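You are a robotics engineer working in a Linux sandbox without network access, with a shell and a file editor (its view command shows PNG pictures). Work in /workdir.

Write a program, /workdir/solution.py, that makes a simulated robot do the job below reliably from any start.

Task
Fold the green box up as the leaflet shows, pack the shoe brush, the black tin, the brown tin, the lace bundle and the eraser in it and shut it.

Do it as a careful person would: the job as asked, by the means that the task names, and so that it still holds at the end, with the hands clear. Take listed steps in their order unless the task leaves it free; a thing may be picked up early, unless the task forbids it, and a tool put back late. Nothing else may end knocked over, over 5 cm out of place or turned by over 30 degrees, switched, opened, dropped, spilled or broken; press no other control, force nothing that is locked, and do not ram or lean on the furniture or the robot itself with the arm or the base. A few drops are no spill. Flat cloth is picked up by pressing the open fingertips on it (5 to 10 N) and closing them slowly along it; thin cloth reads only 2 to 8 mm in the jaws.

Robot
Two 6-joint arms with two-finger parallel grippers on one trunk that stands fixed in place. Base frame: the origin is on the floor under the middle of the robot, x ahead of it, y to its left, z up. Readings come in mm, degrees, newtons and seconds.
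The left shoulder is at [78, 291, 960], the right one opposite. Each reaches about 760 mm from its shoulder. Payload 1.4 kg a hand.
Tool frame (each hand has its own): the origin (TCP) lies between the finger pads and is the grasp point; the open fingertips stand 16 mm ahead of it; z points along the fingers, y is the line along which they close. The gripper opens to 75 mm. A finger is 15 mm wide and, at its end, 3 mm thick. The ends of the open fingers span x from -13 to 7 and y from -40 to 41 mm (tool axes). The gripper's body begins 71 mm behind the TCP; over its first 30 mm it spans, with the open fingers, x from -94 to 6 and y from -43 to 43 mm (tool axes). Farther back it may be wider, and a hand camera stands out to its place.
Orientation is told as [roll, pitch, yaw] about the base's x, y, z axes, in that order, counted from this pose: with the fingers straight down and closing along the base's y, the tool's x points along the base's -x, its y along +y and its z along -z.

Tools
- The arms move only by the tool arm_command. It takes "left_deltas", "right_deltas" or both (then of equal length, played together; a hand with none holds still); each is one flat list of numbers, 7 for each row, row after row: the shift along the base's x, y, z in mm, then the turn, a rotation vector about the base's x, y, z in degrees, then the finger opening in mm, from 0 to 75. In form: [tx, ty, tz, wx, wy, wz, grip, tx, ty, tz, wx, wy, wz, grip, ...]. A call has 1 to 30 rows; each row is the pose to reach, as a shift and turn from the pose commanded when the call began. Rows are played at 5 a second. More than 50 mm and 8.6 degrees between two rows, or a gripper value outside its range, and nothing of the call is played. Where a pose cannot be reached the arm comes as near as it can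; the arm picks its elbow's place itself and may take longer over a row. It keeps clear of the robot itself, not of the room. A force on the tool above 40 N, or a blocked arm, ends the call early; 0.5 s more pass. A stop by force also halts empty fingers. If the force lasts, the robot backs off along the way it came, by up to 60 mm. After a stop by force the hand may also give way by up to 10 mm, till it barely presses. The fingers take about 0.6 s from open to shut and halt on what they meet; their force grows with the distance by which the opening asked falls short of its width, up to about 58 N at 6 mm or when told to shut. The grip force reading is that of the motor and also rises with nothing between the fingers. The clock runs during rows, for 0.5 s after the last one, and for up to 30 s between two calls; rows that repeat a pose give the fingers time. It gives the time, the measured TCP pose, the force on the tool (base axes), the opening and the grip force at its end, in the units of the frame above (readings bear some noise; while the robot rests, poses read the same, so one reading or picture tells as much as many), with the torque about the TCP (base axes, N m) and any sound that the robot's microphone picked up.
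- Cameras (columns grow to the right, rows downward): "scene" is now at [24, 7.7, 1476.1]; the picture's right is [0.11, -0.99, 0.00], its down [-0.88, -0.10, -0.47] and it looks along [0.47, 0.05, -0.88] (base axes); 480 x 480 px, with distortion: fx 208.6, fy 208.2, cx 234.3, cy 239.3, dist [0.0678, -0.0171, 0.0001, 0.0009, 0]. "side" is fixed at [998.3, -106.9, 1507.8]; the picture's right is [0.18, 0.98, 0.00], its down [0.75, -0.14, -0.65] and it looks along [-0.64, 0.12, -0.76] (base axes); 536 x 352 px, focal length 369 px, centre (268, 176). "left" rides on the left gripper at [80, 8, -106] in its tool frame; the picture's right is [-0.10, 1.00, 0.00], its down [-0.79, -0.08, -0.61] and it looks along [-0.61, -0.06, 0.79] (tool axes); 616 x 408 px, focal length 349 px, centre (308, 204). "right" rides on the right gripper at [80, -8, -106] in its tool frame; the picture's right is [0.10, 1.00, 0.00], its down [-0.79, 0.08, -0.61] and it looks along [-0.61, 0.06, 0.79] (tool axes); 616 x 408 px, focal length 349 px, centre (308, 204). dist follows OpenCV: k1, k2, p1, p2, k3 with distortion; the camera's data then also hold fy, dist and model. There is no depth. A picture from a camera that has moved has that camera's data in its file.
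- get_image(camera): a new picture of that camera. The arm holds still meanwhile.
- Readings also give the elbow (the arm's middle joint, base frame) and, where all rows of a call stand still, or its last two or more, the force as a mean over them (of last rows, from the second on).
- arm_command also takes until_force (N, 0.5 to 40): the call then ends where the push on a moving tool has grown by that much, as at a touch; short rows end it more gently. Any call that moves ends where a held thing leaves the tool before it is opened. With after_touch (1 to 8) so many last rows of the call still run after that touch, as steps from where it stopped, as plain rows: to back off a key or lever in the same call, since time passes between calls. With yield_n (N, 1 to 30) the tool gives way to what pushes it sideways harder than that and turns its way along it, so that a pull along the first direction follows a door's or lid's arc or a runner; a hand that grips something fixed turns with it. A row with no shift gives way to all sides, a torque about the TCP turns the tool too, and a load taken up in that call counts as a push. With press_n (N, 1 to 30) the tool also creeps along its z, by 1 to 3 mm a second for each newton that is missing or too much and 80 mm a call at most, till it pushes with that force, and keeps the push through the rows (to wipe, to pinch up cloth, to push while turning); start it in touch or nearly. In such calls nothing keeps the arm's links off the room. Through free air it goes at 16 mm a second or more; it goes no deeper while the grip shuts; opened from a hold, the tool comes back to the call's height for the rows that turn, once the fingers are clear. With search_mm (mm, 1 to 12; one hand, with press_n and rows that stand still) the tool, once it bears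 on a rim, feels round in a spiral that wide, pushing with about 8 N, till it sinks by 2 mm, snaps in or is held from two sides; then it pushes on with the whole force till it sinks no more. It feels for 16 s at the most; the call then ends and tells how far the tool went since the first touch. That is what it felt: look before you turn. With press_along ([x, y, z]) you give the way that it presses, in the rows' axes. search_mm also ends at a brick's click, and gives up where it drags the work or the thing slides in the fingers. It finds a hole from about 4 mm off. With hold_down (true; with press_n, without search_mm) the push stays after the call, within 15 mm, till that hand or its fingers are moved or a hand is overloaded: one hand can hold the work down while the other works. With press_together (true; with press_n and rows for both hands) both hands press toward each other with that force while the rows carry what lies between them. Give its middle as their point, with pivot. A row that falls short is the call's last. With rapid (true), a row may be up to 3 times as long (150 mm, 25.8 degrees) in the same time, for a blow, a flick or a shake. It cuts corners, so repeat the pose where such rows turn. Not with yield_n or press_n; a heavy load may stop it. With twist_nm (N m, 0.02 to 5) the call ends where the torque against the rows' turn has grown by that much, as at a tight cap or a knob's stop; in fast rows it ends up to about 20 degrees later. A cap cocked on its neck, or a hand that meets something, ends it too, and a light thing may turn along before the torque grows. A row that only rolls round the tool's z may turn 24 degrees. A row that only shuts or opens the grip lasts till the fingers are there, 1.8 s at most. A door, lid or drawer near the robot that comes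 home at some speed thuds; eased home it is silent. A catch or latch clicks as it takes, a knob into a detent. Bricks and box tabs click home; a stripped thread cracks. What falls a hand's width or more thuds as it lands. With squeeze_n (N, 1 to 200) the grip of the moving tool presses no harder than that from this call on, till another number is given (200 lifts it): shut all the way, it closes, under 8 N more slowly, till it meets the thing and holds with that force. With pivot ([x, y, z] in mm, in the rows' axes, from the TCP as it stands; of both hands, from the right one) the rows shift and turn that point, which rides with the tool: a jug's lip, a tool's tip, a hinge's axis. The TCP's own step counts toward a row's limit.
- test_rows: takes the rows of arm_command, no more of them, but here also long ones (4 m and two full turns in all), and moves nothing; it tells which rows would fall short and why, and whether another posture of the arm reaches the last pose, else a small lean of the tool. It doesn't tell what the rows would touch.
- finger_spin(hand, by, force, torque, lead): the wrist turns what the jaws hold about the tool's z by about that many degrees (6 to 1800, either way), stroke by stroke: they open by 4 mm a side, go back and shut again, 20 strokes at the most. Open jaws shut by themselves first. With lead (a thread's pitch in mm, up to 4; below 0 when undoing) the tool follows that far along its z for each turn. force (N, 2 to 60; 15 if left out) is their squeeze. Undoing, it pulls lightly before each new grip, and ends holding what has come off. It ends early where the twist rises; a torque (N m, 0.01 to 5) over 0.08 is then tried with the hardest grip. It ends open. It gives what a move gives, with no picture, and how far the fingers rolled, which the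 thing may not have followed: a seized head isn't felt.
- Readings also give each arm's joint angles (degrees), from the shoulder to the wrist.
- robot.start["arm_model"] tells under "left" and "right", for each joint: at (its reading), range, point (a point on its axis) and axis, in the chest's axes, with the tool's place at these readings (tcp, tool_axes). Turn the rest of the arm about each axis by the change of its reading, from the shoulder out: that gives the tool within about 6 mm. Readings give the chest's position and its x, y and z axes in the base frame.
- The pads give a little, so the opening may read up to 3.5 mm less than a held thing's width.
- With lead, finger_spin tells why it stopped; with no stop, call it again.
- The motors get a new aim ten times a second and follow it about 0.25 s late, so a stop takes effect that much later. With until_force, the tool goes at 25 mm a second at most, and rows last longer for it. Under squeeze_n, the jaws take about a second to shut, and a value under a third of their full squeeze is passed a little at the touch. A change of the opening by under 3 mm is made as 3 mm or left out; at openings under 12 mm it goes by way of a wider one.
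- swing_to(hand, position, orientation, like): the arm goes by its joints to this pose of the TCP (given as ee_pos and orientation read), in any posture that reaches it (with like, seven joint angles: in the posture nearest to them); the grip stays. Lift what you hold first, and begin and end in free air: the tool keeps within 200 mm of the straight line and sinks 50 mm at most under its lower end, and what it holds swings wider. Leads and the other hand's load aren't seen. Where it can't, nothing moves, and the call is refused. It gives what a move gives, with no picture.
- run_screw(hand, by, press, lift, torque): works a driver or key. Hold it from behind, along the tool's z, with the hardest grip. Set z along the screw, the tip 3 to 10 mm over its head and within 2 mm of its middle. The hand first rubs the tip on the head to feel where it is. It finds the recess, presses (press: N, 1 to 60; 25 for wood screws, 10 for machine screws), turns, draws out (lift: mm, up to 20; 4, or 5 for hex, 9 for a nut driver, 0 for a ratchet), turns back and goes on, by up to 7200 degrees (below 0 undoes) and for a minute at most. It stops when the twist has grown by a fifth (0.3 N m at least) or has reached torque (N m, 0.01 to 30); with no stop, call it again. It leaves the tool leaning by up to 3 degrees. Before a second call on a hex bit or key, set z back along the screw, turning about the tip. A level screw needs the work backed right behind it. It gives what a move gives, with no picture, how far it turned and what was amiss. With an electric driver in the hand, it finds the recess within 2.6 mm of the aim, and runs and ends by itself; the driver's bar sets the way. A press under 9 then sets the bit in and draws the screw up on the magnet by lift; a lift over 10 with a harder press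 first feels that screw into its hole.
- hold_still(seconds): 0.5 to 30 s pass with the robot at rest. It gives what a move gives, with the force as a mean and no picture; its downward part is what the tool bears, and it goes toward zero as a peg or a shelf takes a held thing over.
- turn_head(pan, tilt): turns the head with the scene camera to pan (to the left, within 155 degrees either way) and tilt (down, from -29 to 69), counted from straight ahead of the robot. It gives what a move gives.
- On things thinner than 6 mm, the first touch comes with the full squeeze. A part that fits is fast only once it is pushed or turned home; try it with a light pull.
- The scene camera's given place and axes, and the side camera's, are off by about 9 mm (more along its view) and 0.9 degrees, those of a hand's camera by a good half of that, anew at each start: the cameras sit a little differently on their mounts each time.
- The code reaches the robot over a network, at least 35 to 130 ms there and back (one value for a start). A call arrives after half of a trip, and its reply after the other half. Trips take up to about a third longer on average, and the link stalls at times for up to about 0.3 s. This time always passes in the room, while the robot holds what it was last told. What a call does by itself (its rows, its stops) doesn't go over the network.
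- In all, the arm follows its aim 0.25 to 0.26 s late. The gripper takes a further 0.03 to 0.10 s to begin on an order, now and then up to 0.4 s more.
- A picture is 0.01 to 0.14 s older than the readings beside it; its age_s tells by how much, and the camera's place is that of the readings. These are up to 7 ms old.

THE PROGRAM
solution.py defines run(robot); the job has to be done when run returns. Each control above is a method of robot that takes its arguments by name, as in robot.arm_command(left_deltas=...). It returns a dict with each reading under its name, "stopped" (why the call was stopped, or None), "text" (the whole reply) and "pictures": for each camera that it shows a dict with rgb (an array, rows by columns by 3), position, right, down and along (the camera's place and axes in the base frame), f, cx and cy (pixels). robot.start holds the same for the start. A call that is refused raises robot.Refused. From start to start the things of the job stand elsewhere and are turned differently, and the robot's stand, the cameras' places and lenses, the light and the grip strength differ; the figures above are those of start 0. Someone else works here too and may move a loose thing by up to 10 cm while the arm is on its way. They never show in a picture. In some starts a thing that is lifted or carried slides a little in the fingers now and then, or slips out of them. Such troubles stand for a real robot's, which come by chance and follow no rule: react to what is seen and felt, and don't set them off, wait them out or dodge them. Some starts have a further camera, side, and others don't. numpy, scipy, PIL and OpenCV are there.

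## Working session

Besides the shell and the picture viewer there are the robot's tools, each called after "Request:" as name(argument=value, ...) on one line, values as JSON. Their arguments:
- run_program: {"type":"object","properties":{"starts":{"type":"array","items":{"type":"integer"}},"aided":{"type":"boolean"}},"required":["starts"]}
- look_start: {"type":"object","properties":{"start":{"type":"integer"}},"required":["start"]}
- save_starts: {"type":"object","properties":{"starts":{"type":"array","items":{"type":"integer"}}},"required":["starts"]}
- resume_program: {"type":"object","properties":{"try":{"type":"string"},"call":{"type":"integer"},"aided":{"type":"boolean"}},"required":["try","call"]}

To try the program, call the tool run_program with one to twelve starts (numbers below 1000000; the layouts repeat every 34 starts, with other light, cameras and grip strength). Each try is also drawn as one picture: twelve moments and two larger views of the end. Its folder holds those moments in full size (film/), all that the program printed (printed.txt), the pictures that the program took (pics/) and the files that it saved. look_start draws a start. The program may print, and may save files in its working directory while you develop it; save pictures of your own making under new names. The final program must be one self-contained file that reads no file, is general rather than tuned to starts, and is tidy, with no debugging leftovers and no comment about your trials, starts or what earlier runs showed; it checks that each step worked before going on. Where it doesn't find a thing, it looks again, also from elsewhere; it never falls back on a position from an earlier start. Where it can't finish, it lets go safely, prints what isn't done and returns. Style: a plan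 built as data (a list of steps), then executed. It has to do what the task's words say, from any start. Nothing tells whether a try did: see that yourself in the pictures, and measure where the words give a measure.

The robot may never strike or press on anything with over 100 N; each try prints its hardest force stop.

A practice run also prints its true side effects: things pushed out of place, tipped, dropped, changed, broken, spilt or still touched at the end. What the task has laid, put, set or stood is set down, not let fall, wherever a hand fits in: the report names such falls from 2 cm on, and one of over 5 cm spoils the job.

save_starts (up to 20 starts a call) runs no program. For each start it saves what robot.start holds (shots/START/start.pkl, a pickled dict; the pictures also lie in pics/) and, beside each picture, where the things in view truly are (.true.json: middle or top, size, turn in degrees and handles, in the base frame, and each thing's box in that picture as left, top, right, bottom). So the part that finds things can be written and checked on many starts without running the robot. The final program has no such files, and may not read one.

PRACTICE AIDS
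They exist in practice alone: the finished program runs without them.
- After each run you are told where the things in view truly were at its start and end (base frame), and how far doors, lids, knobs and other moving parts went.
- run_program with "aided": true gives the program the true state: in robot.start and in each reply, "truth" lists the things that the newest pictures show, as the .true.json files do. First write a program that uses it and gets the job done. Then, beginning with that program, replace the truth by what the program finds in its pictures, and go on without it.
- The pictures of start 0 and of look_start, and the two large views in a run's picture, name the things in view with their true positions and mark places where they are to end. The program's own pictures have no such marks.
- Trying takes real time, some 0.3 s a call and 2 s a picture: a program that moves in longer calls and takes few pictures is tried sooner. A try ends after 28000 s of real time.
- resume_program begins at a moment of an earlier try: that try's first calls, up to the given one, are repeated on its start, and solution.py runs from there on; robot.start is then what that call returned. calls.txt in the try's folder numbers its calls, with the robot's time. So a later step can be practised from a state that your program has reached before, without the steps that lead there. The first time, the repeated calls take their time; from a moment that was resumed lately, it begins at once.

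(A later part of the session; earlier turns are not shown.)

```bash
cd /workdir; ls; wc -l src/* tools/*.py; cat src/a_geometry.py src/b_arm.py src/c_box.py
```

```text
cal0.pkl
cal12.pkl
lay.pkl
pics
runs
shots
solution.py
src
start0
states
tools
v
   78 src/a_geometry.py
  128 src/b_arm.py
   78 src/c_box.py
  179 src/d_motion.py
  302 src/f_folding.py
  133 src/g_strokes.py
   60 tools/cal.py
   20 tools/cal1.py
   29 tools/cal2.py
   18 tools/cal3.py
   61 tools/dev.py
   47 tools/dev2.py
   34 tools/dev3.py
   58 tools/dv.py
   24 tools/fake.py
   62 tools/flat.py
   35 tools/geo.py
   31 tools/kin.py
   26 tools/kp.py
   33 tools/lay.py
   14 tools/map.py
   15 tools/mont.py
   44 tools/ops.py
   11 tools/sh.py
   69 tools/tmpl.py
   15 tools/top.py
   21 tools/why.py
 1625 total
import functools
import itertools
import re

import cv2
import numpy as np
from scipy.interpolate import interp1d
from scipy.ndimage import map_coordinates
from scipy.optimize import least_squares
from scipy.spatial.distance import cdist
from scipy.spatial.transform import Rotation

# Lengths are in mm, angles in degrees, forces in N and moments in N m.
X, Y, Z = np.eye(3)
TABLE = 740.0


class Trouble(Exception):
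    """A step cannot be done as things stand."""


def sin(a):
    return np.sin(np.radians(a))


def cos(a):
    return np.cos(np.radians(a))


def atan2(y, x):
    return np.degrees(np.arctan2(y, x))


def wrap(a):
    return (a + 180) % 360 - 180


def norm(v):
    return np.linalg.norm(v, axis=-1)


def unit(v):
    v = np.asarray(v, float)
    return v / np.maximum(norm(v), 1e-9)[..., None]


def dot(a, b):
    return (a * b).sum(-1)


def rot(w):
    """Rotation matrices of rotation vectors."""
    return Rotation.from_rotvec(np.array(w, float), degrees=True).as_matrix()


def rotvec(R):
    return Rotation.from_matrix(R).as_rotvec(degrees=True)


def apply(R, v):
    return (R @ np.asarray(v, float)[..., None])[..., 0]


def spread(a, b, step):
    """From a to b, both included, in steps of at most this size."""
    return np.linspace(a, b, int(np.ceil(abs(b - a) / step)) + 1)


def attitude(fingers, camera):
    """The tool's axes with the fingers pointing one way and the camera's side turned toward another."""
    z = unit(fingers)
    x = unit(camera - z * dot(z, np.asarray(camera, float))[..., None])
    return np.stack([x, np.cross(z, x), z], -1)


def leaning(lean, toward, roll):
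    """Fingers down with the camera's side at azimuth roll, then tipped to point toward an azimuth."""
    return rot(lean * np.array([sin(toward), -cos(toward), 0])) @ attitude(-Z, np.array([cos(roll), sin(roll), 0]))
# ---------------------------------------------------------------- the arms

SOFTNESS = np.array([.716, .716, .716, 5.2, 5.2, 5.2])   # a joint's give, degrees per N m
FLEX = np.array([.05, .05, .03, .3, .3, .1])             # give that the motors do not read
PLAY = np.array([0, 0, 0, .15, .15, .3])
TIP = np.array([0, 0, 16.])
# Balls that cover the hand (x, y, z, radius); a finger's y counts from its pad.
FINGER_BALLS = np.array([[0, 1, 11, 6], [-3, 2, 0, 9], [-4, 4, -15, 11], [-23, 3, -15, 10], [-3, 10, -35, 12],
                         [-48, 5, -35, 12], [-3, 17, -57, 12], [-45, 16, -57, 15], [-85, 17, -57, 13]], float)
BODY_BALLS = np.array([[-12, 24, -86, 16], [-12, -24, -86, 16], [-78, 20, -86, 18], [-78, -20, -86, 18],
                       [-44, 0, -120, 29], [-44, 0, -155, 31], [88, 0, -120, 17], [55, 0, -118, 9], [22, 0, -118, 9]], float)
RADII = np.r_[np.repeat(FINGER_BALLS[:, 3], 2), BODY_BALLS[:, 3], 29, 31, 31, 48, 41, 36, 36, 40, 55, 40, 40, 40]


def hand_balls(p, R, grip):
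    grip = np.broadcast_to(grip, p.shape[:-1])[..., None, None]
    sides = np.tile([[1, 1, 1], [1, -1, 1]], (len(FINGER_BALLS), 1))
    fingers = (np.repeat(FINGER_BALLS[:, :3], 2, 0) + grip / 2 * Y) * sides
    return p[..., None, :] + np.concatenate([fingers, BODY_BALLS[:, :3] + 0 * grip], -2) @ np.swapaxes(R, -1, -2)


class Arm:
    """Kinematics of one arm in the angles azimuth, shoulder, elbow, wrist pitch, wrist swing and roll.

    The motors' readings differ from the true angles; `errors` holds the joints' offsets (0:6), the shift of
    the arm's foot (6:9), of its camera (9:12), the camera's turn (12:15), and extra flex and play (15:27).
    """

    def __init__(self, name, start):
        model, used = start["arm_model"][name], [0, 1, 3, 4, 5, 6]
        origin, axes = np.array(start["chest position"]), np.array(start["chest axes"])
        point, axis = np.array(model["point"])[used] @ axes + origin, np.array(model["axis"])[used] @ axes
        tcp, R = model["tcp"] @ axes + origin, rot(rotvec((model["tool_axes"] @ axes).T))
        wrist = point[5] + R[:, 2] * dot(point[4] - point[5], R[:, 2])
        self.name = name
        self.foot = np.r_[point[0, :2], point[1, 2]]
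        self.lengths = norm(np.diff([self.foot, *point[1:4], wrist], axis=0))
        self.wrist = (wrist - tcp) @ R
        now = self.angles(tcp, R)
        sign = np.sign(dot(self.chain(now)[3], axis))[:, None]
        spans = np.array(model["range"])[used] - np.array(model["at"])[used, None]
        self.low, self.high = np.sort(now[:, None] + sign * spans).T
        self.errors = np.zeros(27)

    def chain(self, a):
        """The tool's place and axes, and a point and the axis of each joint."""
        o = np.zeros_like(a[..., 0])
        out, across = np.stack([cos(a[..., 0]), sin(a[..., 0]), o], -1), np.stack([-sin(a[..., 0]), cos(a[..., 0]), o], -1)
        points, pitch = [self.foot + 0 * out, self.foot + self.lengths[0] * out], o
        for i in (1, 2, 3):
            pitch = pitch + a[..., i]
            link = cos(pitch)[..., None] * out - sin(pitch)[..., None] * Z
            points.append(points[-1] + self.lengths[i] * link)
        swing = sin(pitch)[..., None] * out + cos(pitch)[..., None] * Z
        z = cos(a[..., 4:5]) * link + sin(a[..., 4:5]) * across
        side = cos(a[..., 4:5]) * across - sin(a[..., 4:5]) * link
        c, s = cos(a[..., 5:]), sin(a[..., 5:])
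        R = np.stack([s * side - c * swing, c * side + s * swing, z], -1)
        return (points[4] - R @ self.wrist, R, np.stack(points + points[-1:], -2),
                np.stack([Z + 0 * out, across, across, across, swing, z], -2))

    def angles(self, p, R):
        """The angles for a pose of the tool, NaN where it is too far."""
        w, z = p + R @ self.wrist - self.foot, R[..., 2]
        azimuth = atan2(w[..., 1], w[..., 0])
        o = np.zeros_like(azimuth)
        out, across = np.stack([cos(azimuth), sin(azimuth), o], -1), np.stack([-sin(azimuth), cos(azimuth), o], -1)
        swing, pitch = np.degrees(np.arcsin(np.clip(dot(z, across), -1, 1))), atan2(-z[..., 2], dot(z, out))
        offset, upper, fore, link = self.lengths
        r, down = dot(w, out) - offset - link * cos(pitch), -w[..., 2] - link * sin(pitch)
        bend = (r * r + down * down - upper ** 2 - fore ** 2) / (2 * upper * fore)
        elbow = np.degrees(np.arccos(np.where(abs(bend) < 1, bend, np.nan)))
        shoulder = atan2(down, r) - atan2(fore * sin(elbow), upper + fore * cos(elbow))
        along = cos(pitch)[..., None] * out - sin(pitch)[..., None] * Z
        side = cos(swing)[..., None] * across - sin(swing)[..., None] * along
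        roll = atan2(dot(R[..., 1], np.cross(along, across)), dot(R[..., 1], side))
        return np.stack([azimuth, shoulder, elbow, wrap(pitch - shoulder - elbow), swing, roll], -1)

    def torques(self, a, wrench):
        """The joint torques with which the tool exerts a force and a moment about the TCP."""
        p, _, points, axes = self.chain(a)
        return dot(axes, np.cross((p[..., None, :] - points) / 1000, wrench[..., None, :3]) + wrench[..., None, 3:])

    def weight(self, a):
        """The torques of the arm's own weight."""
        p, R, points, axes = self.chain(a)
        masses = [(1.5, 1, points[..., 1:3, :].mean(-2)), (1., 2, points[..., 2:4, :].mean(-2)),
                  (.9, 3, points[..., 4, :]), (.7, 5, p + R @ np.array([-40, 0, -100.]))]
        return sum(dot(axes, np.cross(c[..., None, :] - points, -.0098 * m * Z)) * (np.arange(6) <= last)
                   for m, last, c in masses)

    def misreading(self, a, errors=None, weight=None):
        """The true angles less those that are read."""
        e, t = self.errors if errors is None else errors, self.weight(a) if weight is None else weight
        return e[:6] + (FLEX + e[15:21]) * t + (PLAY + e[21:]) * np.tanh(10 * t)

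    def solve(self, p, R):
        """The true angles that truly put the tool there."""
        return self.angles(p - self.errors[6:9], R)

    def pose(self, a):
        p, R = self.chain(a)[:2]
        return p + self.errors[6:9], R

    def aim(self, a, torques=0):
        """The angles to command for true angles while the joints push with these torques."""
        return a - self.misreading(a) + (SOFTNESS + FLEX) * torques

    def room(self, a):
        """Degrees left to the nearest end of a joint, or to the stretched elbow."""
        left = np.minimum(np.minimum(a - self.low, self.high - a).min(-1), a[..., 2] - 15)
        return np.nan_to_num(left, nan=-99)

    def slack(self, a, aim):
        """How many mm farther the command could lie off the arm before the arm counts as blocked."""
        return np.minimum(140 - norm(self.chain(aim)[0] - self.chain(a - self.misreading(a))[0]),
                          6 * (14.4 - abs(aim - a + self.misreading(a)).max(-1)))

    def balls(self, a, grip):
        """The middles of the balls that cover the hand and the arm; RADII go with them."""
        p, R, points, axes = self.chain(a)
        shoulder, elbow, fore, wrist = (points[..., i, :] for i in (1, 2, 3, 4))
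        link, swing = unit(wrist - fore), axes[..., 4, :]
        bow = np.cross(axes[..., 3, :], unit(elbow - fore))
        links = [wrist + 38 * swing, wrist + 73 * swing + 3 * link, wrist + 70 * swing - 22 * link, fore + 8 * link,
                 *(fore + (elbow - fore) * t + bow * b for t, b in ((.1, 15), (.3, 25), (.5, 30), (.7, 32), (.95, 25))),
                 *(elbow + (shoulder - elbow) * t for t in (.25, .5, .75))]
        return np.concatenate([hand_balls(p, R, grip), np.stack(links, -2)], -2) + self.errors[6:9]
# ---------------------------------------------------------------- the box

CARD = 3.0


def rectangle(u, v0, v1):
    return [(-u, v0), (u, v0), (u, v1), (-u, v1)]


def blank():
    """Each panel of the flat blank: its parent, the way out from its crease, the crease's distance, its outline.

    u runs from the base's middle to the right side, v to the lid.
    """
    tabs = [(-95.5, -203.3), (-73, -203.3), (-72, -206.3), (-41, -206.3), (-40, -203.3)]
    panels = {
        "base": (None, X, 0, rectangle(101.5, -91.5, 91.5)),
        "front": ("base", -Y, 91.5, rectangle(101.5, -144.5, -91.5)),
        "top": ("front", -Y, 144.5, [(-98.3, -151.5), (98.3, -151.5), (101.5, -144.5), (-101.5, -144.5)]),
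        "inner": ("top", -Y, 151.5, tabs + [(-u, v) for u, v in tabs[::-1]] + [(98.3, -151.5), (-98.3, -151.5)]),
        "back": ("base", Y, 91.5, rectangle(101.5, 91.5, 144.5)),
        "lid": ("back", Y, 144.5, rectangle(97, 144.5, 317.5)),
        "tuck": ("lid", Y, 317.5, [(-92, 317.5), (92, 317.5), (80, 362), (-80, 362)]),
    }
    ear = np.array([(104.5, 88), (152.3, 88), (152.3, 129), (143, 148), (104.5, 148)])
    wing = np.array([(97, 150), (106, 152.5), (113, 157), (124, 169), (132, 181.5), (141.7, 200), (141.7, 293.5),
                     (97, 310.5)])
    for side, s in (("left", -1), ("right", 1)):
        panels[side] = ("base", s * X, 101.5, np.array([(101.5, -88), (154.4, -88), (154.4, 88), (101.5, 88)]) * [s, 1])
        panels[side + " front ear"] = (side, -Y, 88, ear * [s, -1])
        panels[side + " back ear"] = (side, Y, 88, ear * [s, 1])
        panels[side + " wing"] = ("lid", s * X, 97, wing * [s, 1])
    return {name: (*p[:3], np.c_[p[3], np.zeros(len(p[3]))]) for name, p in panels.items()}


PANELS = blank()
EDGES = {name: np.concatenate([np.linspace(a, b, int(norm(b - a) / 40) + 1, endpoint=False)
                               for a, b in zip(p[3], np.roll(p[3], -1, 0))]) for name, p in PANELS.items()}


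class Box:
    """Where the box stands and how far each crease is folded."""

    def __init__(self, x, y, yaw, folds=()):
        self.x, self.y, self.yaw = x, y, yaw
        self.folds = {**dict.fromkeys(PANELS, 0.), **dict(folds)}
        self.R, self.origin = rot(yaw * Z), np.array([x, y, TABLE])
        self.frames = {None: (self.R, self.origin + CARD / 2 * Z)}
        for name, (parent, out, distance, _) in PANELS.items():
            R, t = self.frames[parent]
            turned = R @ rot(np.cross(out, Z) * self.folds[name])
            self.frames[name] = turned, t + (R - turned) @ out * distance

    def folded(self, folds):
        return Box(self.x, self.y, self.yaw, {**self.folds, **folds})

    def place(self, point):
        """A point given in u, v and the height over the table."""
        return self.origin + apply(self.R, point)

    def on(self, name, point):
        """Where a point of the flat blank is now; its third value counts inward from the card's middle."""
        R, t = self.frames[name]
        return t + apply(R, point)

    def rim(self):
        """Points along the edges of all panels."""
        return np.concatenate([self.on(name, points) for name, points in EDGES.items()])

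    def carried(self, points, places):
        """Where these points would be if the box stood at each of the places (x, y, yaw)."""
        turn = rot((places[:, 2:] - self.yaw) * Z)
        return (points - self.origin) @ turn.swapaxes(1, 2) + (places * [1, 1, 0] + TABLE * Z)[:, None]

    def blocks(self, without=()):
        """The panels as obstacles."""
        spans = {name: (p[3].min(0), p[3].max(0)) for name, p in PANELS.items() if name not in without}
        return [(self.on(name, (a + b) / 2), self.frames[name][0], (b - a + CARD * Z) / 2) for name, (a, b) in spans.items()]
```

```bash
cd /workdir; cat src/d_motion.py; cat solution.py
```

```text
# ---------------------------------------------------------------- moving

BEAM = (np.array([42, 0, 847.]), np.eye(3), np.array([122, 440, 48.]))   # the robot's own cross beam
COLUMN = (np.array([0, 0, 700.]), np.eye(3), np.array([85, 85, 100.]))
TABLETOP = (np.array([400, 0, TABLE - 500]), np.eye(3), np.array([900, 900, 500.]))
FINGERS = 2 * len(FINGER_BALLS)


def distances(points, blocks):
    """The distance from each point to the nearest block."""
    middles, axes, halves = (np.array(part) for part in zip(*blocks))
    local = (points @ np.concatenate(axes, 1)).reshape(*points.shape[:-1], len(blocks), 3) - np.einsum("bi,bij->bj", middles, axes)
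    return norm(np.maximum(abs(local) - halves, 0)).min(-1)


def gaps(balls, blocks):
    return distances(balls, blocks) - RADII[:balls.shape[-2]]


def between(balls, others):
    """The distance from each pose of one arm to the nearest of the other arm's poses."""
    b = others.reshape(-1, 3)
    nearest = [(cdist(part.reshape(-1, 3), b) - np.resize(RADII, len(b))).min(-1).reshape(len(part), len(RADII))
               for part in np.array_split(balls, len(balls) // 100 + 1)]
    return (np.concatenate(nearest) - RADII).min(-1)


def way(p, R, grip, force=(0, 0, 0), tip=TIP, moment=(0, 0, 0)):
    """A waypoint: the tool's point tip is at p and exerts a force and a moment there."""
    lever = R @ tip
    return p - lever, R, grip, np.r_[force, moment + np.cross(lever / 1000, force)]


class Hand(Arm):
    """An arm with what it was last told and what it last read."""

    def __init__(self, name, start):
        super().__init__(name, start)
        self.friction = np.array([.2, .5, .5, .45, .35, .3])   # how far a joint stays behind its command
        self.grip, self.wrench, self.heading = start[name + "_grip_width"], np.zeros(6), np.zeros(6)
        self.note(start)
        self.let_be()

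    def note(self, reply):
        R = Rotation.from_euler("xyz", reply[self.name + "_orientation"], degrees=True).as_matrix() * [-1, 1, -1]
        self.read = self.angles(np.array(reply[self.name + "_ee_pos"]), R)
        self.opening = reply[self.name + "_grip_width"]

    def let_be(self):
        """Take the pose that is read as the one commanded."""
        self.command, self.wrench, self.heading = self.read, np.zeros(6), np.zeros(6)
        self.target = self.actual()

    def actual(self):
        """The true angles now."""
        load = self.command - self.read
        load = (load - np.clip(load, -self.friction, self.friction)) / SOFTNESS
        return self.read + self.misreading(self.read) - FLEX * load

    def at(self, tip=TIP):
        p, R = self.pose(self.actual())
        return p + R @ tip

    def line(self, waypoints, step=30, turn=6.):
        """The rows (angles, opening, wrench) that lead straight through the waypoints."""
        rows, (p0, R0), grip0, wrench0 = [], self.pose(self.target), self.grip, self.wrench
        for p, R, grip, wrench in waypoints:
            w = rotvec(R @ R0.T)
            n = int(max(norm(p - p0) / step, norm(w) / turn, norm((wrench - wrench0)[:3]) / 3.1) + 1)
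            t = np.arange(1, n + 1)[:, None] / n
            rows += zip(self.solve(p0 + (p - p0) * t, rot(w * t) @ R0), grip0 + (grip - grip0) * t[:, 0],
                        wrench0 + (wrench - wrench0) * t)
            p0, R0, grip0, wrench0 = p, R, grip, wrench
        if min(self.room(row[0]) for row in rows) < -1:
            raise Trouble(f"the {self.name} hand cannot reach that")
        return rows

    def commands(self, rows):
        """The angles to command for these rows, with the joints' give and friction allowed for."""
        out = []
        for a, self.grip, self.wrench in rows:
            self.heading = np.clip(self.heading + (a - self.target) / .15, -1, 1)
            self.target = a
            aim = self.aim(a, self.torques(a, self.wrench)) + self.friction * self.heading
            out.append(np.r_[np.clip(aim, self.low + .3, self.high - .3), self.grip])
        return out


class Body:
    """Both arms, and the way to the robot."""

    def __init__(self, robot):
        self.robot, self.reply = robot, robot.start
        self.hands = self.left, self.right = Hand("left", robot.start), Hand("right", robot.start)
        self.furniture = [BEAM]

    def other(self, hand):
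        return self.right if hand is self.left else self.left

    def play(self, tracks, carrying=False, **options):
        """Play rows for one hand or both. Card that comes and goes between open fingers is no reason to stop."""
        count = max(map(len, tracks.values()))
        commands = np.array([h.commands(tracks[h] + tracks[h][-1:] * (count - len(tracks[h]))) if h in tracks
                             else [np.r_[h.command, h.grip]] * count for h in self.hands])
        while commands.size:
            commands = np.concatenate([[[np.r_[h.command, c[0, 6]]] for h, c in zip(self.hands, commands)], commands], 1)
            poses = [h.chain(c[:, :6])[:2] for h, c in zip(self.hands, commands)]
            sizes = np.max([np.maximum(norm(np.diff(p, axis=0)) / 46, norm(rotvec(R[1:] @ R[:-1].swapaxes(1, 2))) / 8)
                            for p, R in poses], 0)
            times = np.concatenate([[0]] + [i + np.linspace(0, 1, int(size) + 2)[1:] for i, size in enumerate(sizes)])
            commands = interp1d(range(commands.shape[1]), commands, axis=1)(times)
            deltas = {}
            for hand, c in zip(self.hands, commands[:, :31]):
                p, R = hand.chain(c[:, :6])[:2]
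                deltas[hand.name + "_deltas"] = np.c_[p - p[0], rotvec(R @ R[0].T), np.clip(c[:, 6], 0, 75)][1:].ravel().tolist()
                hand.command = c[-1, :6]
            self.reply = self.robot.arm_command(**deltas, **options)
            stopped = self.reply["stopped"] or ""
            short = [line for line in self.reply["text"].split("\n") if "out of reach" in line]
            for hand in self.hands:
                hand.note(self.reply)
            if "left the tool" in stopped and not carrying and not short:
                for hand in self.hands:
                    hand.command = hand.read
                row = re.search(r"row (\d+)", stopped)
                commands = commands[:, min(int(row[1]) if row else 30, 30, len(times) - 1):]
            elif stopped or short:
                for hand in self.hands:
                    hand.let_be()
                raise Trouble(f"a move was cut short: {stopped or short[0]}")
            else:
                commands = commands[:, 31:]

    def move(self, ways, step=30, turn=6., rest=1, **options):
        """Move one hand or both straight through their waypoints."""
        tracks = {hand: hand.line(waypoints, step, turn) for hand, waypoints in ways.items()}
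        self.play({hand: rows + rows[-1:] * rest for hand, rows in tracks.items()}, **options)

    def clearance(self, hand, a, grip, blocks, others=None):
        """How far an arm in these postures stays from the furniture, the table, the blocks and the other arm."""
        balls = hand.balls(a, grip)
        free = gaps(balls, self.furniture + [TABLETOP] + blocks).min(-1)
        return free if others is None else np.minimum(free, between(balls, others) - 10)

    def travel(self, hand, goal, grip, blocks):
        """Go through free air to a posture, by the shortest of many detours that keeps clear of everything."""
        other, start = self.other(hand), hand.target
        others, width = other.balls(other.actual(), other.opening), max(grip, hand.opening)
        weights = np.array([1, 1, 1, .8, .7, .6])

        def raised(a, height):
            p, R = hand.pose(a)
            return hand.solve(p + height * Z, R)

        def through(stops):
            legs = [np.linspace(a, b, int(abs((b - a) * weights).max() / 3) + 2)[1:] for a, b in zip(stops, stops[1:])]
            return np.concatenate(legs)

        random = np.random.default_rng(0)
        ends = self.clearance(hand, np.array([start, goal]), width, blocks, others)
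        routes = [[start, goal]] + [[start, raised(start, a), raised(goal, b), goal]
                                    for a, b in itertools.product((0, 40, 90, 160, 240), repeat=2)]
        detours = (start + goal) / 2 + random.normal(size=(120, 6)) * [35, 25, 25, 20, 20, 20] - [0, 15, 0, 0, 0, 0]
        routes += [[start, raised(start, random.uniform(0, 120)), a, raised(goal, random.uniform(0, 120)), goal] for a in detours]
        routes = [np.array(r) for r in routes if hand.room(np.array(r)[1:]).min() > 0]
        best, best_margin = None, -8
        for route in sorted(routes, key=lambda r: abs(np.diff(r, axis=0) * weights).max(1).sum()):
            path = through(route)
            gone = np.arange(1, len(path) + 1)
            wanted = np.minimum(np.minimum(ends[0] + 3 * gone - 4, ends[1] + 3 * gone[::-1] - 4), 30)
            margin = (self.clearance(hand, path, width, blocks, others) - wanted).min()
            if margin > best_margin:
                best, best_margin = path, margin
            if margin >= 0:
                break
        if best is None:
            raise Trouble(f"no clear way for the {hand.name} hand")
        path = list(best[:-1][1::2]) + [goal, goal]
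        self.play({hand: [(a, grip, np.zeros(6)) for a in path]})
import sys;sys.path.insert(0,'/workdir/tools')
from ops import *
def run(robot):
    B=D(robot,12);h=B.right
    b=Box(345,108,47,{'left':82,'right':82,'left front ear':86,'right front ear':86,'right back ear':86,'front':49,'top':7,'inner':1})
    m=rolling(b,-60,-1,20);W=m.parts['push']+m.parts['roll']+m.parts['pinch']
    sh=['front','top','inner','left','right','left front ear','right front ear']
    def go(ws,tag=''):
        B.work(h,ws,5,rest=2);B.say(h,tag,0*Z);B.see('',show=sh)
    for i in(17,19,21,23,25): go(W[i:i+2],str(i))
    p,R,g,w=W[-1]
    for f in(8,16): go([way(p,R,0,-f*Z,0*Z)],f'down{f}')
    go([way(p,R,0,tip=0*Z)]);go([way(p,R,25,tip=0*Z)],'open');go(m.parts['away']);B.unhold();B.see(show=sh,full=('scene',))
```

```bash
cd /workdir; cat src/f_folding.py
```

```text
# ---------------------------------------------------------------- folding with two hands

def rim():
    """Points along the edges of one finger whose pad lies at y = 0."""
    edges = [[(6.5, 2.3, 16), (6.5, 6, -2), (6.5, 13, -25), (6.5, 25, -52)], [(6.5, 0, 16), (6.5, 0, -52)],
             [(-6, 2.3, 16), (-64, 6, -42), (-94, 25, -52)], [(-6, 0, 16), (-64, 0, -42), (-94, 0, -52)]]
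    return np.concatenate([np.linspace(a, b, int(norm(np.subtract(b, a)) / 1.5)) for e in edges for a, b in zip(e, e[1:])])


RIM = rim()


def fingers(grip):
    return np.r_[RIM + grip / 2 * Y, (RIM + grip / 2 * Y) * [1, -1, 1]]


def lowest(R, points):
    """The middle of those points of the tool that would touch a table first."""
    height = points @ R[2]
    return points[height < height.min() + .3].mean(0)


PRESSES = np.array([leaning(lean, toward, roll) for lean in (0, 15, 28, 40)
                    for toward in range(0, 360, 30 if lean else 360) for roll in range(0, 360, 30)])
PRESS_TIPS = np.array([lowest(R, fingers(0)) for R in PRESSES])


def pressing(box, hold, force=(0, 0, 0), height=0):
    """The waypoint at which shut fingers press on a spot of the box, or hover over it."""
    spot, turn = hold
    return way(box.place(spot) + height * Z, PRESSES[turn], 0, force, PRESS_TIPS[turn])


def resistance(box, name, angle):
    """The moment with which a crease, at rest as in this box, resists being bent to an angle."""
    _, out, _, outline = PANELS[name]
    rest = max(box.folds[name], 0)
    before = rest / .55 + 9
    yielding = np.interp(max(angle, before), [0, 20, 50, 65, 100, 130], [0, 1.7, 1.8, 1.6, 1.15, .95]) / 1000
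    return np.ptp(outline @ np.cross(out, Z)) * yielding * np.clip((angle - rest) / (before - rest), 0, 1)


def crease(box, name):
    """A point on a panel's crease and the axis about which it folds."""
    _, out, distance, _ = PANELS[name]
    return box.on(name, out * distance), box.frames[name][0] @ np.cross(out, Z)


def folding_force(box, name, point, moment):
    """The least force at a point that has this moment about a crease."""
    origin, axis = crease(box, name)
    sweep = np.cross(axis, point - origin)
    return 1000 * moment * sweep / dot(sweep, sweep)


def meeting(box, name, p, R, points, heading):
    """The fingertip comes toward p along a heading: where it first touches the panel, and with which of its points."""
    axes, origin = box.frames[name]
    outline = PANELS[name][3]
    start = p + (points - points[points[:, 2] > 15.9].mean(0)) @ R.T
    sides = np.array([outline.min(0) - CARD / 2 * Z, outline.max(0) + CARD / 2 * Z])
    crossings = (sides[:, None] - (start - origin) @ axes) / (heading @ axes + 1e-9)
    enter, leave = crossings.min(0).max(1), crossings.max(0).min(1)
    enter[enter > leave] = np.inf
    if enter.min() == np.inf:
        raise Trouble(f"the fingers would miss the {name}")
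    first = enter < enter.min() + .4
    return start[first].mean(0) + enter.min() * heading, points[first].mean(0)


class Move:
    """One way to do a stroke: waypoints for a hand in named parts, the box at each, and the panels it may touch."""

    def __init__(self, touches, cost=0., note=""):
        self.touches, self.cost, self.note = touches, cost, note
        self.ways, self.boxes, self.parts, self.tips, self.contacts = [], [], {}, {}, []

    def add(self, part, box, p, R, grip, force=(0, 0, 0), tip=TIP, moment=(0, 0, 0)):
        self.ways.append(way(p, R, grip, force, tip, moment))
        self.boxes.append(box)
        self.parts.setdefault(part, []).append(self.ways[-1])
        self.tips[part] = tip

    def keys(self):
        """The waypoints that matter for planning: those that lie apart, and those with the greatest forces."""
        p, R, grip, wrench = (np.array(part) for part in zip(*self.ways))
        marks, kept = np.c_[p, 120 * R[:, :, 0], 120 * R[:, :, 2], 5 * wrench[:, :3]], [0]
        while (far := cdist(marks, marks[kept]).min(1)).max() > 22:
            kept.append(far.argmax())
        kept = sorted({*kept, norm(wrench[:, :3]).argmax()})
        return p[kept], R[kept], grip[kept], wrench[kept], [self.boxes[i] for i in kept]

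    def fit(self):
        """How much room the box leaves to the hand."""
        room = []
        for p, R, grip, _, box in zip(*self.keys):
            raised = [block for block in box.blocks(self.touches) if block[0][2] > TABLE + 5] + [BEAM]
            room += [gaps(hand_balls(p, R, grip), box.blocks() + [TABLETOP])[FINGERS:].min() + 5,
                     3 * distances(p + fingers(grip)[::3] @ R.T, raised[:-1] or [COLUMN]).min()]
        return min(room)

    def elsewhere(self, places):
        """The key waypoints if the box stood at each of these places (x, y, yaw)."""
        (p, R, grip, wrench, _), box = self.keys, self.boxes[0]
        turn = rot((places[:, 2:] - box.yaw) * Z)[:, None]
        return box.carried(p, places), turn @ R, grip, np.concatenate([apply(turn, wrench[:, :3]), apply(turn, wrench[:, 3:])], -1)


class Folder:
    """Chooses which hand works and how the other one holds the box down, and brings both there."""

    hold = None

    def rate(self, hand, move, places):
        """How much room a move leaves to a hand's arm, in mm, with the box at each place; and the arm's postures."""
        p, R, grip, wrench = move.elsewhere(places)
        a = hand.solve(p, R)
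        free = 3 * hand.room(a).min(1) - 999 * (abs(np.diff(a, axis=1)).max((1, 2)) > 100)
        good = free > 3
        if good.any():
            aim = hand.aim(a[good], hand.torques(a[good], wrench[good]))
            free[good] = np.min([3 * hand.room(a[good]), 3 * hand.room(aim), 3 * hand.slack(a[good], aim) + 8,
                                 gaps(hand.balls(a[good], grip), self.furniture).min(-1) - 5,
                                 gaps(hand.balls(aim, grip) - hand.errors[6:9], [BEAM]).min(-1) + 5], (0, 2))
        return np.minimum(free, min(move.fit, 30)) - move.cost, a

    def holds(self, hand, spots, force, boxes):
        """The ways to press with shut fingers on one of these spots of the box, wherever these boxes stand."""
        which, turn = np.divmod(np.arange(len(spots) * len(PRESSES)), len(PRESSES))
        free, swept = np.full(len(which), 30.), np.zeros((len(which), 0, len(RADII), 3))
        for _, group in itertools.groupby(boxes, lambda box: (box.x, box.y, box.yaw)):
            group = list(group)
            raised = [b for box in group for b in box.blocks() if b[0][2] > TABLE + 4] + [BEAM]
            R, lever = PRESSES[turn], apply(PRESSES, PRESS_TIPS)[turn]
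            p = group[0].place(spots)[which] - lever
            a = hand.solve(p, R)
            free = np.minimum(free, 3 * np.minimum(hand.room(a), hand.room(hand.solve(p + 30 * Z, R))))
            which, turn, free, swept, a, lever = (part[free > 8] for part in (which, turn, free, swept, a, lever))
            aim, plain = (hand.aim(a, hand.torques(a, np.c_[np.tile(f, (len(a), 1)), np.cross(lever / 1000, f)]))
                          for f in (force, force * Z))
            balls, aimed = hand.balls(a, 0.), hand.balls(aim, 0.) - hand.errors[6:9]
            free = np.min([free, gaps(balls, self.furniture).min(-1) - 5, gaps(aimed, [BEAM]).min(-1) + 5,
                           3 * hand.room(aim), 3 * hand.slack(a, np.array([aim, plain])).min(0), gaps(balls, raised).min(-1) + 5,
                           gaps(balls, [TABLETOP])[:, FINGERS:].min(-1)], 0)
            swept = np.concatenate([swept, np.stack([balls, aimed, hand.balls(plain, 0.)], 1)], 1)
            which, turn, free, swept, a = (part[free > 3] for part in (which, turn, free, swept, a))
        return free - .01 * abs(a - hand.target).max(1, initial=0), swept, np.array(spots, float)[which], turn

    def choose(self, moves, place, spots=None, press=0):
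        """With the box at a place: the best score, its hand and move, and with spots the other hand's hold."""
        places = np.array([place], float)
        rated = [(*self.rate(hand, move, places), hand, move) for move in moves for hand in self.hands]
        best, known = (0, None, None, None), {}
        for (score,), (a,), hand, move in sorted(rated, key=lambda r: -r[0][0])[:12]:
            if score <= best[0] + 1:
                break
            p, _, grip, wrench = move.elsewhere(places)
            boxes, swept, hold = [Box(*place, b.folds) for b in move.keys[4]], hand.balls(a, grip), None
            score = min(score, min(gaps(b, box.blocks())[-12:].min() for b, box in zip(swept, boxes)) - 5 - move.cost)
            if spots is not None:
                other, forces = self.other(hand), wrench[0, :, :3] * [1, 1, 0]
                if other not in known:
                    known[other] = self.holds(other, spots, -press * Z - .7 * forces[norm(forces).argmax()], boxes[::2])
                room, balls, spot, turn = known[other]
                twist = abs(np.cross((p[0] - boxes[0].place(spot)[:, None]) / 1000, forces)[..., 2] + wrench[0, :, 5]).max(1)
                scores = np.minimum(np.minimum(room, 75 - 100 * twist) - move.cost, score + .001 * room)
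                good = scores > best[0]
                if not good.any():
                    continue
                aimed = hand.balls(hand.aim(a, hand.torques(a, wrench[0])), grip)
                for k, these in enumerate((swept, aimed, aimed)):
                    good = scores > best[0]
                    scores[good] = np.minimum(scores[good], between(balls[good, k], these) - 10 - move.cost)
                score, hold = scores.max(), (spot[scores.argmax()], turn[scores.argmax()])
            if score > best[0]:
                best = score, hand, move, hold
        return best

    def space(self, boxes, places):
        """How far the box in these shapes stays from everything else, and within the table, at each place."""
        box = boxes[0]
        free = distances(box.carried(np.concatenate([b.rim() for b in boxes]), places), self.furniture + [COLUMN]).min(1)
        inward, edge = self.table_edge
        return np.minimum(free, places[:, :2] @ inward - edge - 70)

    def places(self, box):
        """The places to which the box can be slid in a straight line."""
        here = np.array([box.x, box.y, box.yaw])
        grid = here + np.mgrid[-150:151:15, -210:211:15, -60:61:5].reshape(3, -1).T
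        least = min(self.space([box], here[None])[0] - 1, 8)
        for share, needed in ((1, 12), (.5, least), (.25, least), (.75, least)):
            grid = grid[np.concatenate([self.space([box], here + share * (part - here)) for part in np.array_split(grid, 20)]) > needed]
        return grid

    def survey(self, moves, spots=None, press=0):
        """The best score with its place, among those to which the box can be slid."""
        box, random = self.box, np.random.default_rng(0)
        places = self.places(box)
        places = places[random.permutation(len(places))[:500]]
        effort = norm((places - [box.x, box.y, box.yaw]) * [1, 1, 3]) / 60
        room = self.space(moves[0].boxes[::6], places)
        bounds = np.min([np.max([self.rate(hand, move, places)[0] for move in moves for hand in self.hands], 0), 2 * room], 0) - effort
        best = 0, None
        for _ in range(40):
            i = bounds.argmax()
            if bounds[i] < best[0] + 2:
                break
            score = min(self.choose(moves, places[i], spots, press)[0] - effort[i], bounds[i])
            best = max(best, (score, places[i]), key=lambda pair: pair[0])
            near = np.exp(-(norm((places - places[i]) * [1, 1, 3]) / 35) ** 2)
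            bounds -= near * (bounds[i] - score + 1)
            bounds[i] = 0
        return best

    def park(self, hand):
        side = 1 if hand is self.left else -1
        self.travel(hand, np.array([side * 15, -100, 95, 85, 0, 0.]), hand.grip, self.box.blocks())

    def reach(self, hand, waypoint):
        """Go through free air to a waypoint; the other hand makes way where it has to."""
        goal = hand.solve(*waypoint[:2])
        try:
            self.travel(hand, goal, waypoint[2], self.box.blocks())
        except Trouble:
            if self.other(hand).wrench.any():
                raise
            self.park(self.other(hand))
            self.travel(hand, goal, waypoint[2], self.box.blocks())

    def begin(self, moves, spots=None, press=0):
        """Choose a move, bring its hand to the first waypoint and press the box down with the other hand."""
        score, hand, move, hold = self.choose(moves, (self.box.x, self.box.y, self.box.yaw), spots, press)
        if hand is None:
            raise Trouble("the hands find no room to work")
        print("   plan", round(score, 1), hand.name, move.note, hold)
        self.reach(hand, move.ways[0])
        if hold:
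            other = self.other(hand)
            self.travel(other, other.solve(*pressing(self.box, hold, height=30)[:2]), 0, self.box.blocks())
            self.press({other: hold}, press)
            self.hold = other, hold, press
        return hand, move

    def press(self, holds, force):
        self.move({hand: [pressing(self.box, hold, height=5)] for hand, hold in holds.items()}, step=12)
        self.move({hand: [pressing(self.box, hold, -f * Z) for f in (3, force)] for hand, hold in holds.items()}, step=3)

    def lift_off(self, holds):
        self.move({hand: [pressing(self.box, hold, height=h) for h in (0, 30)] for hand, hold in holds.items()}, step=12)

    def work(self, hand, waypoints, step=8, shift=0, rest=1):
        """Move a hand while the one that holds the box pushes back against it."""
        rows = hand.line([(p + shift, *more) for p, *more in waypoints], step)
        tracks = {hand: rows + rows[-1:] * rest}
        if self.hold:
            other, hold, press = self.hold
            tracks[other] = [(other.target, 0, pressing(self.box, hold, -press * Z - wrench[:3] * [.7, .7, 0])[3])
                             for _, _, wrench in tracks[hand]]
        self.play(tracks)

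    def unhold(self):
        (hand, hold, _), self.hold = self.hold, None
        self.lift_off({hand: hold})

    def slide(self, x, y, yaw):
        """Slide the box over the table with a fingertip of each hand."""
        box = self.box
        change = np.array([x - box.x, y - box.y, wrap(yaw - box.yaw)])
        count = int(max(norm(change[:2]) / 10, abs(change[2]) / 3)) + 2
        boxes = [Box(*([box.x, box.y, box.yaw] + change * t), box.folds) for t in np.linspace(0, 1, count)]
        spots = [(u, v, CARD) for u in (-60, 60) for v in (-55, 60)]
        spots += [(u, v, CARD) for u in (-60, 60) for v, name in ((-175, "front"), (120, "back"), (180, "back"), (250, "back"))
                  if box.folds[name] < 2]
        (room, balls, spot, turn), (room2, balls2, spot2, turn2) = (
            self.holds(hand, spots, -10 * Z + 4 * unit(change * [1, 1, 0]), [boxes[0], boxes[count // 2], boxes[-1]])
            for hand in self.hands)
        best = 3, None
        for i in np.random.default_rng(0).permutation(len(room))[:60 if len(room2) else 0]:
            apart = np.min([between(balls2[:, k], balls[i, k]) for k in range(9)], 0)
            scores = np.minimum(np.minimum(room2, apart - 10), room[i]) * np.minimum(norm(spot2 - spot[i]) / 320, 1) ** 2
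            if scores.max() > best[0]:
                best = scores.max(), {self.left: (spot[i], turn[i]), self.right: (spot2[scores.argmax()], turn2[scores.argmax()])}
        holds = best[1]
        if not holds:
            raise Trouble("the hands cannot slide the box there")
        for hand, hold in holds.items():
            self.reach(hand, pressing(box, hold, height=30))
        self.press(holds, 10)
        drags = {hand: 5 * unit(boxes[-1].place(hold[0]) - boxes[-2].place(hold[0])) for hand, hold in holds.items()}
        self.move({hand: [pressing(b, hold, -10 * Z + 5 * unit(b.place(hold[0]) - a.place(hold[0])))
                          for a, b in zip(boxes, boxes[1:])] for hand, hold in holds.items()}, step=12, rest=2)
        self.box = boxes[-1]
        for _ in range(4):
            lags = {hand: (self.box.place(spot) - hand.at(PRESS_TIPS[turn])) * [1, 1, 0] for hand, (spot, turn) in holds.items()}

            if max(map(norm, lags.values())) < 4:
                break
            drags = {hand: drags[hand] + unit(lag) * min(.2 * norm(lag), 2) for hand, lag in lags.items()}
            self.move({hand: [pressing(self.box, hold, drags[hand] - 10 * Z)] for hand, hold in holds.items()}, rest=2)
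        self.lift_off(holds)
```

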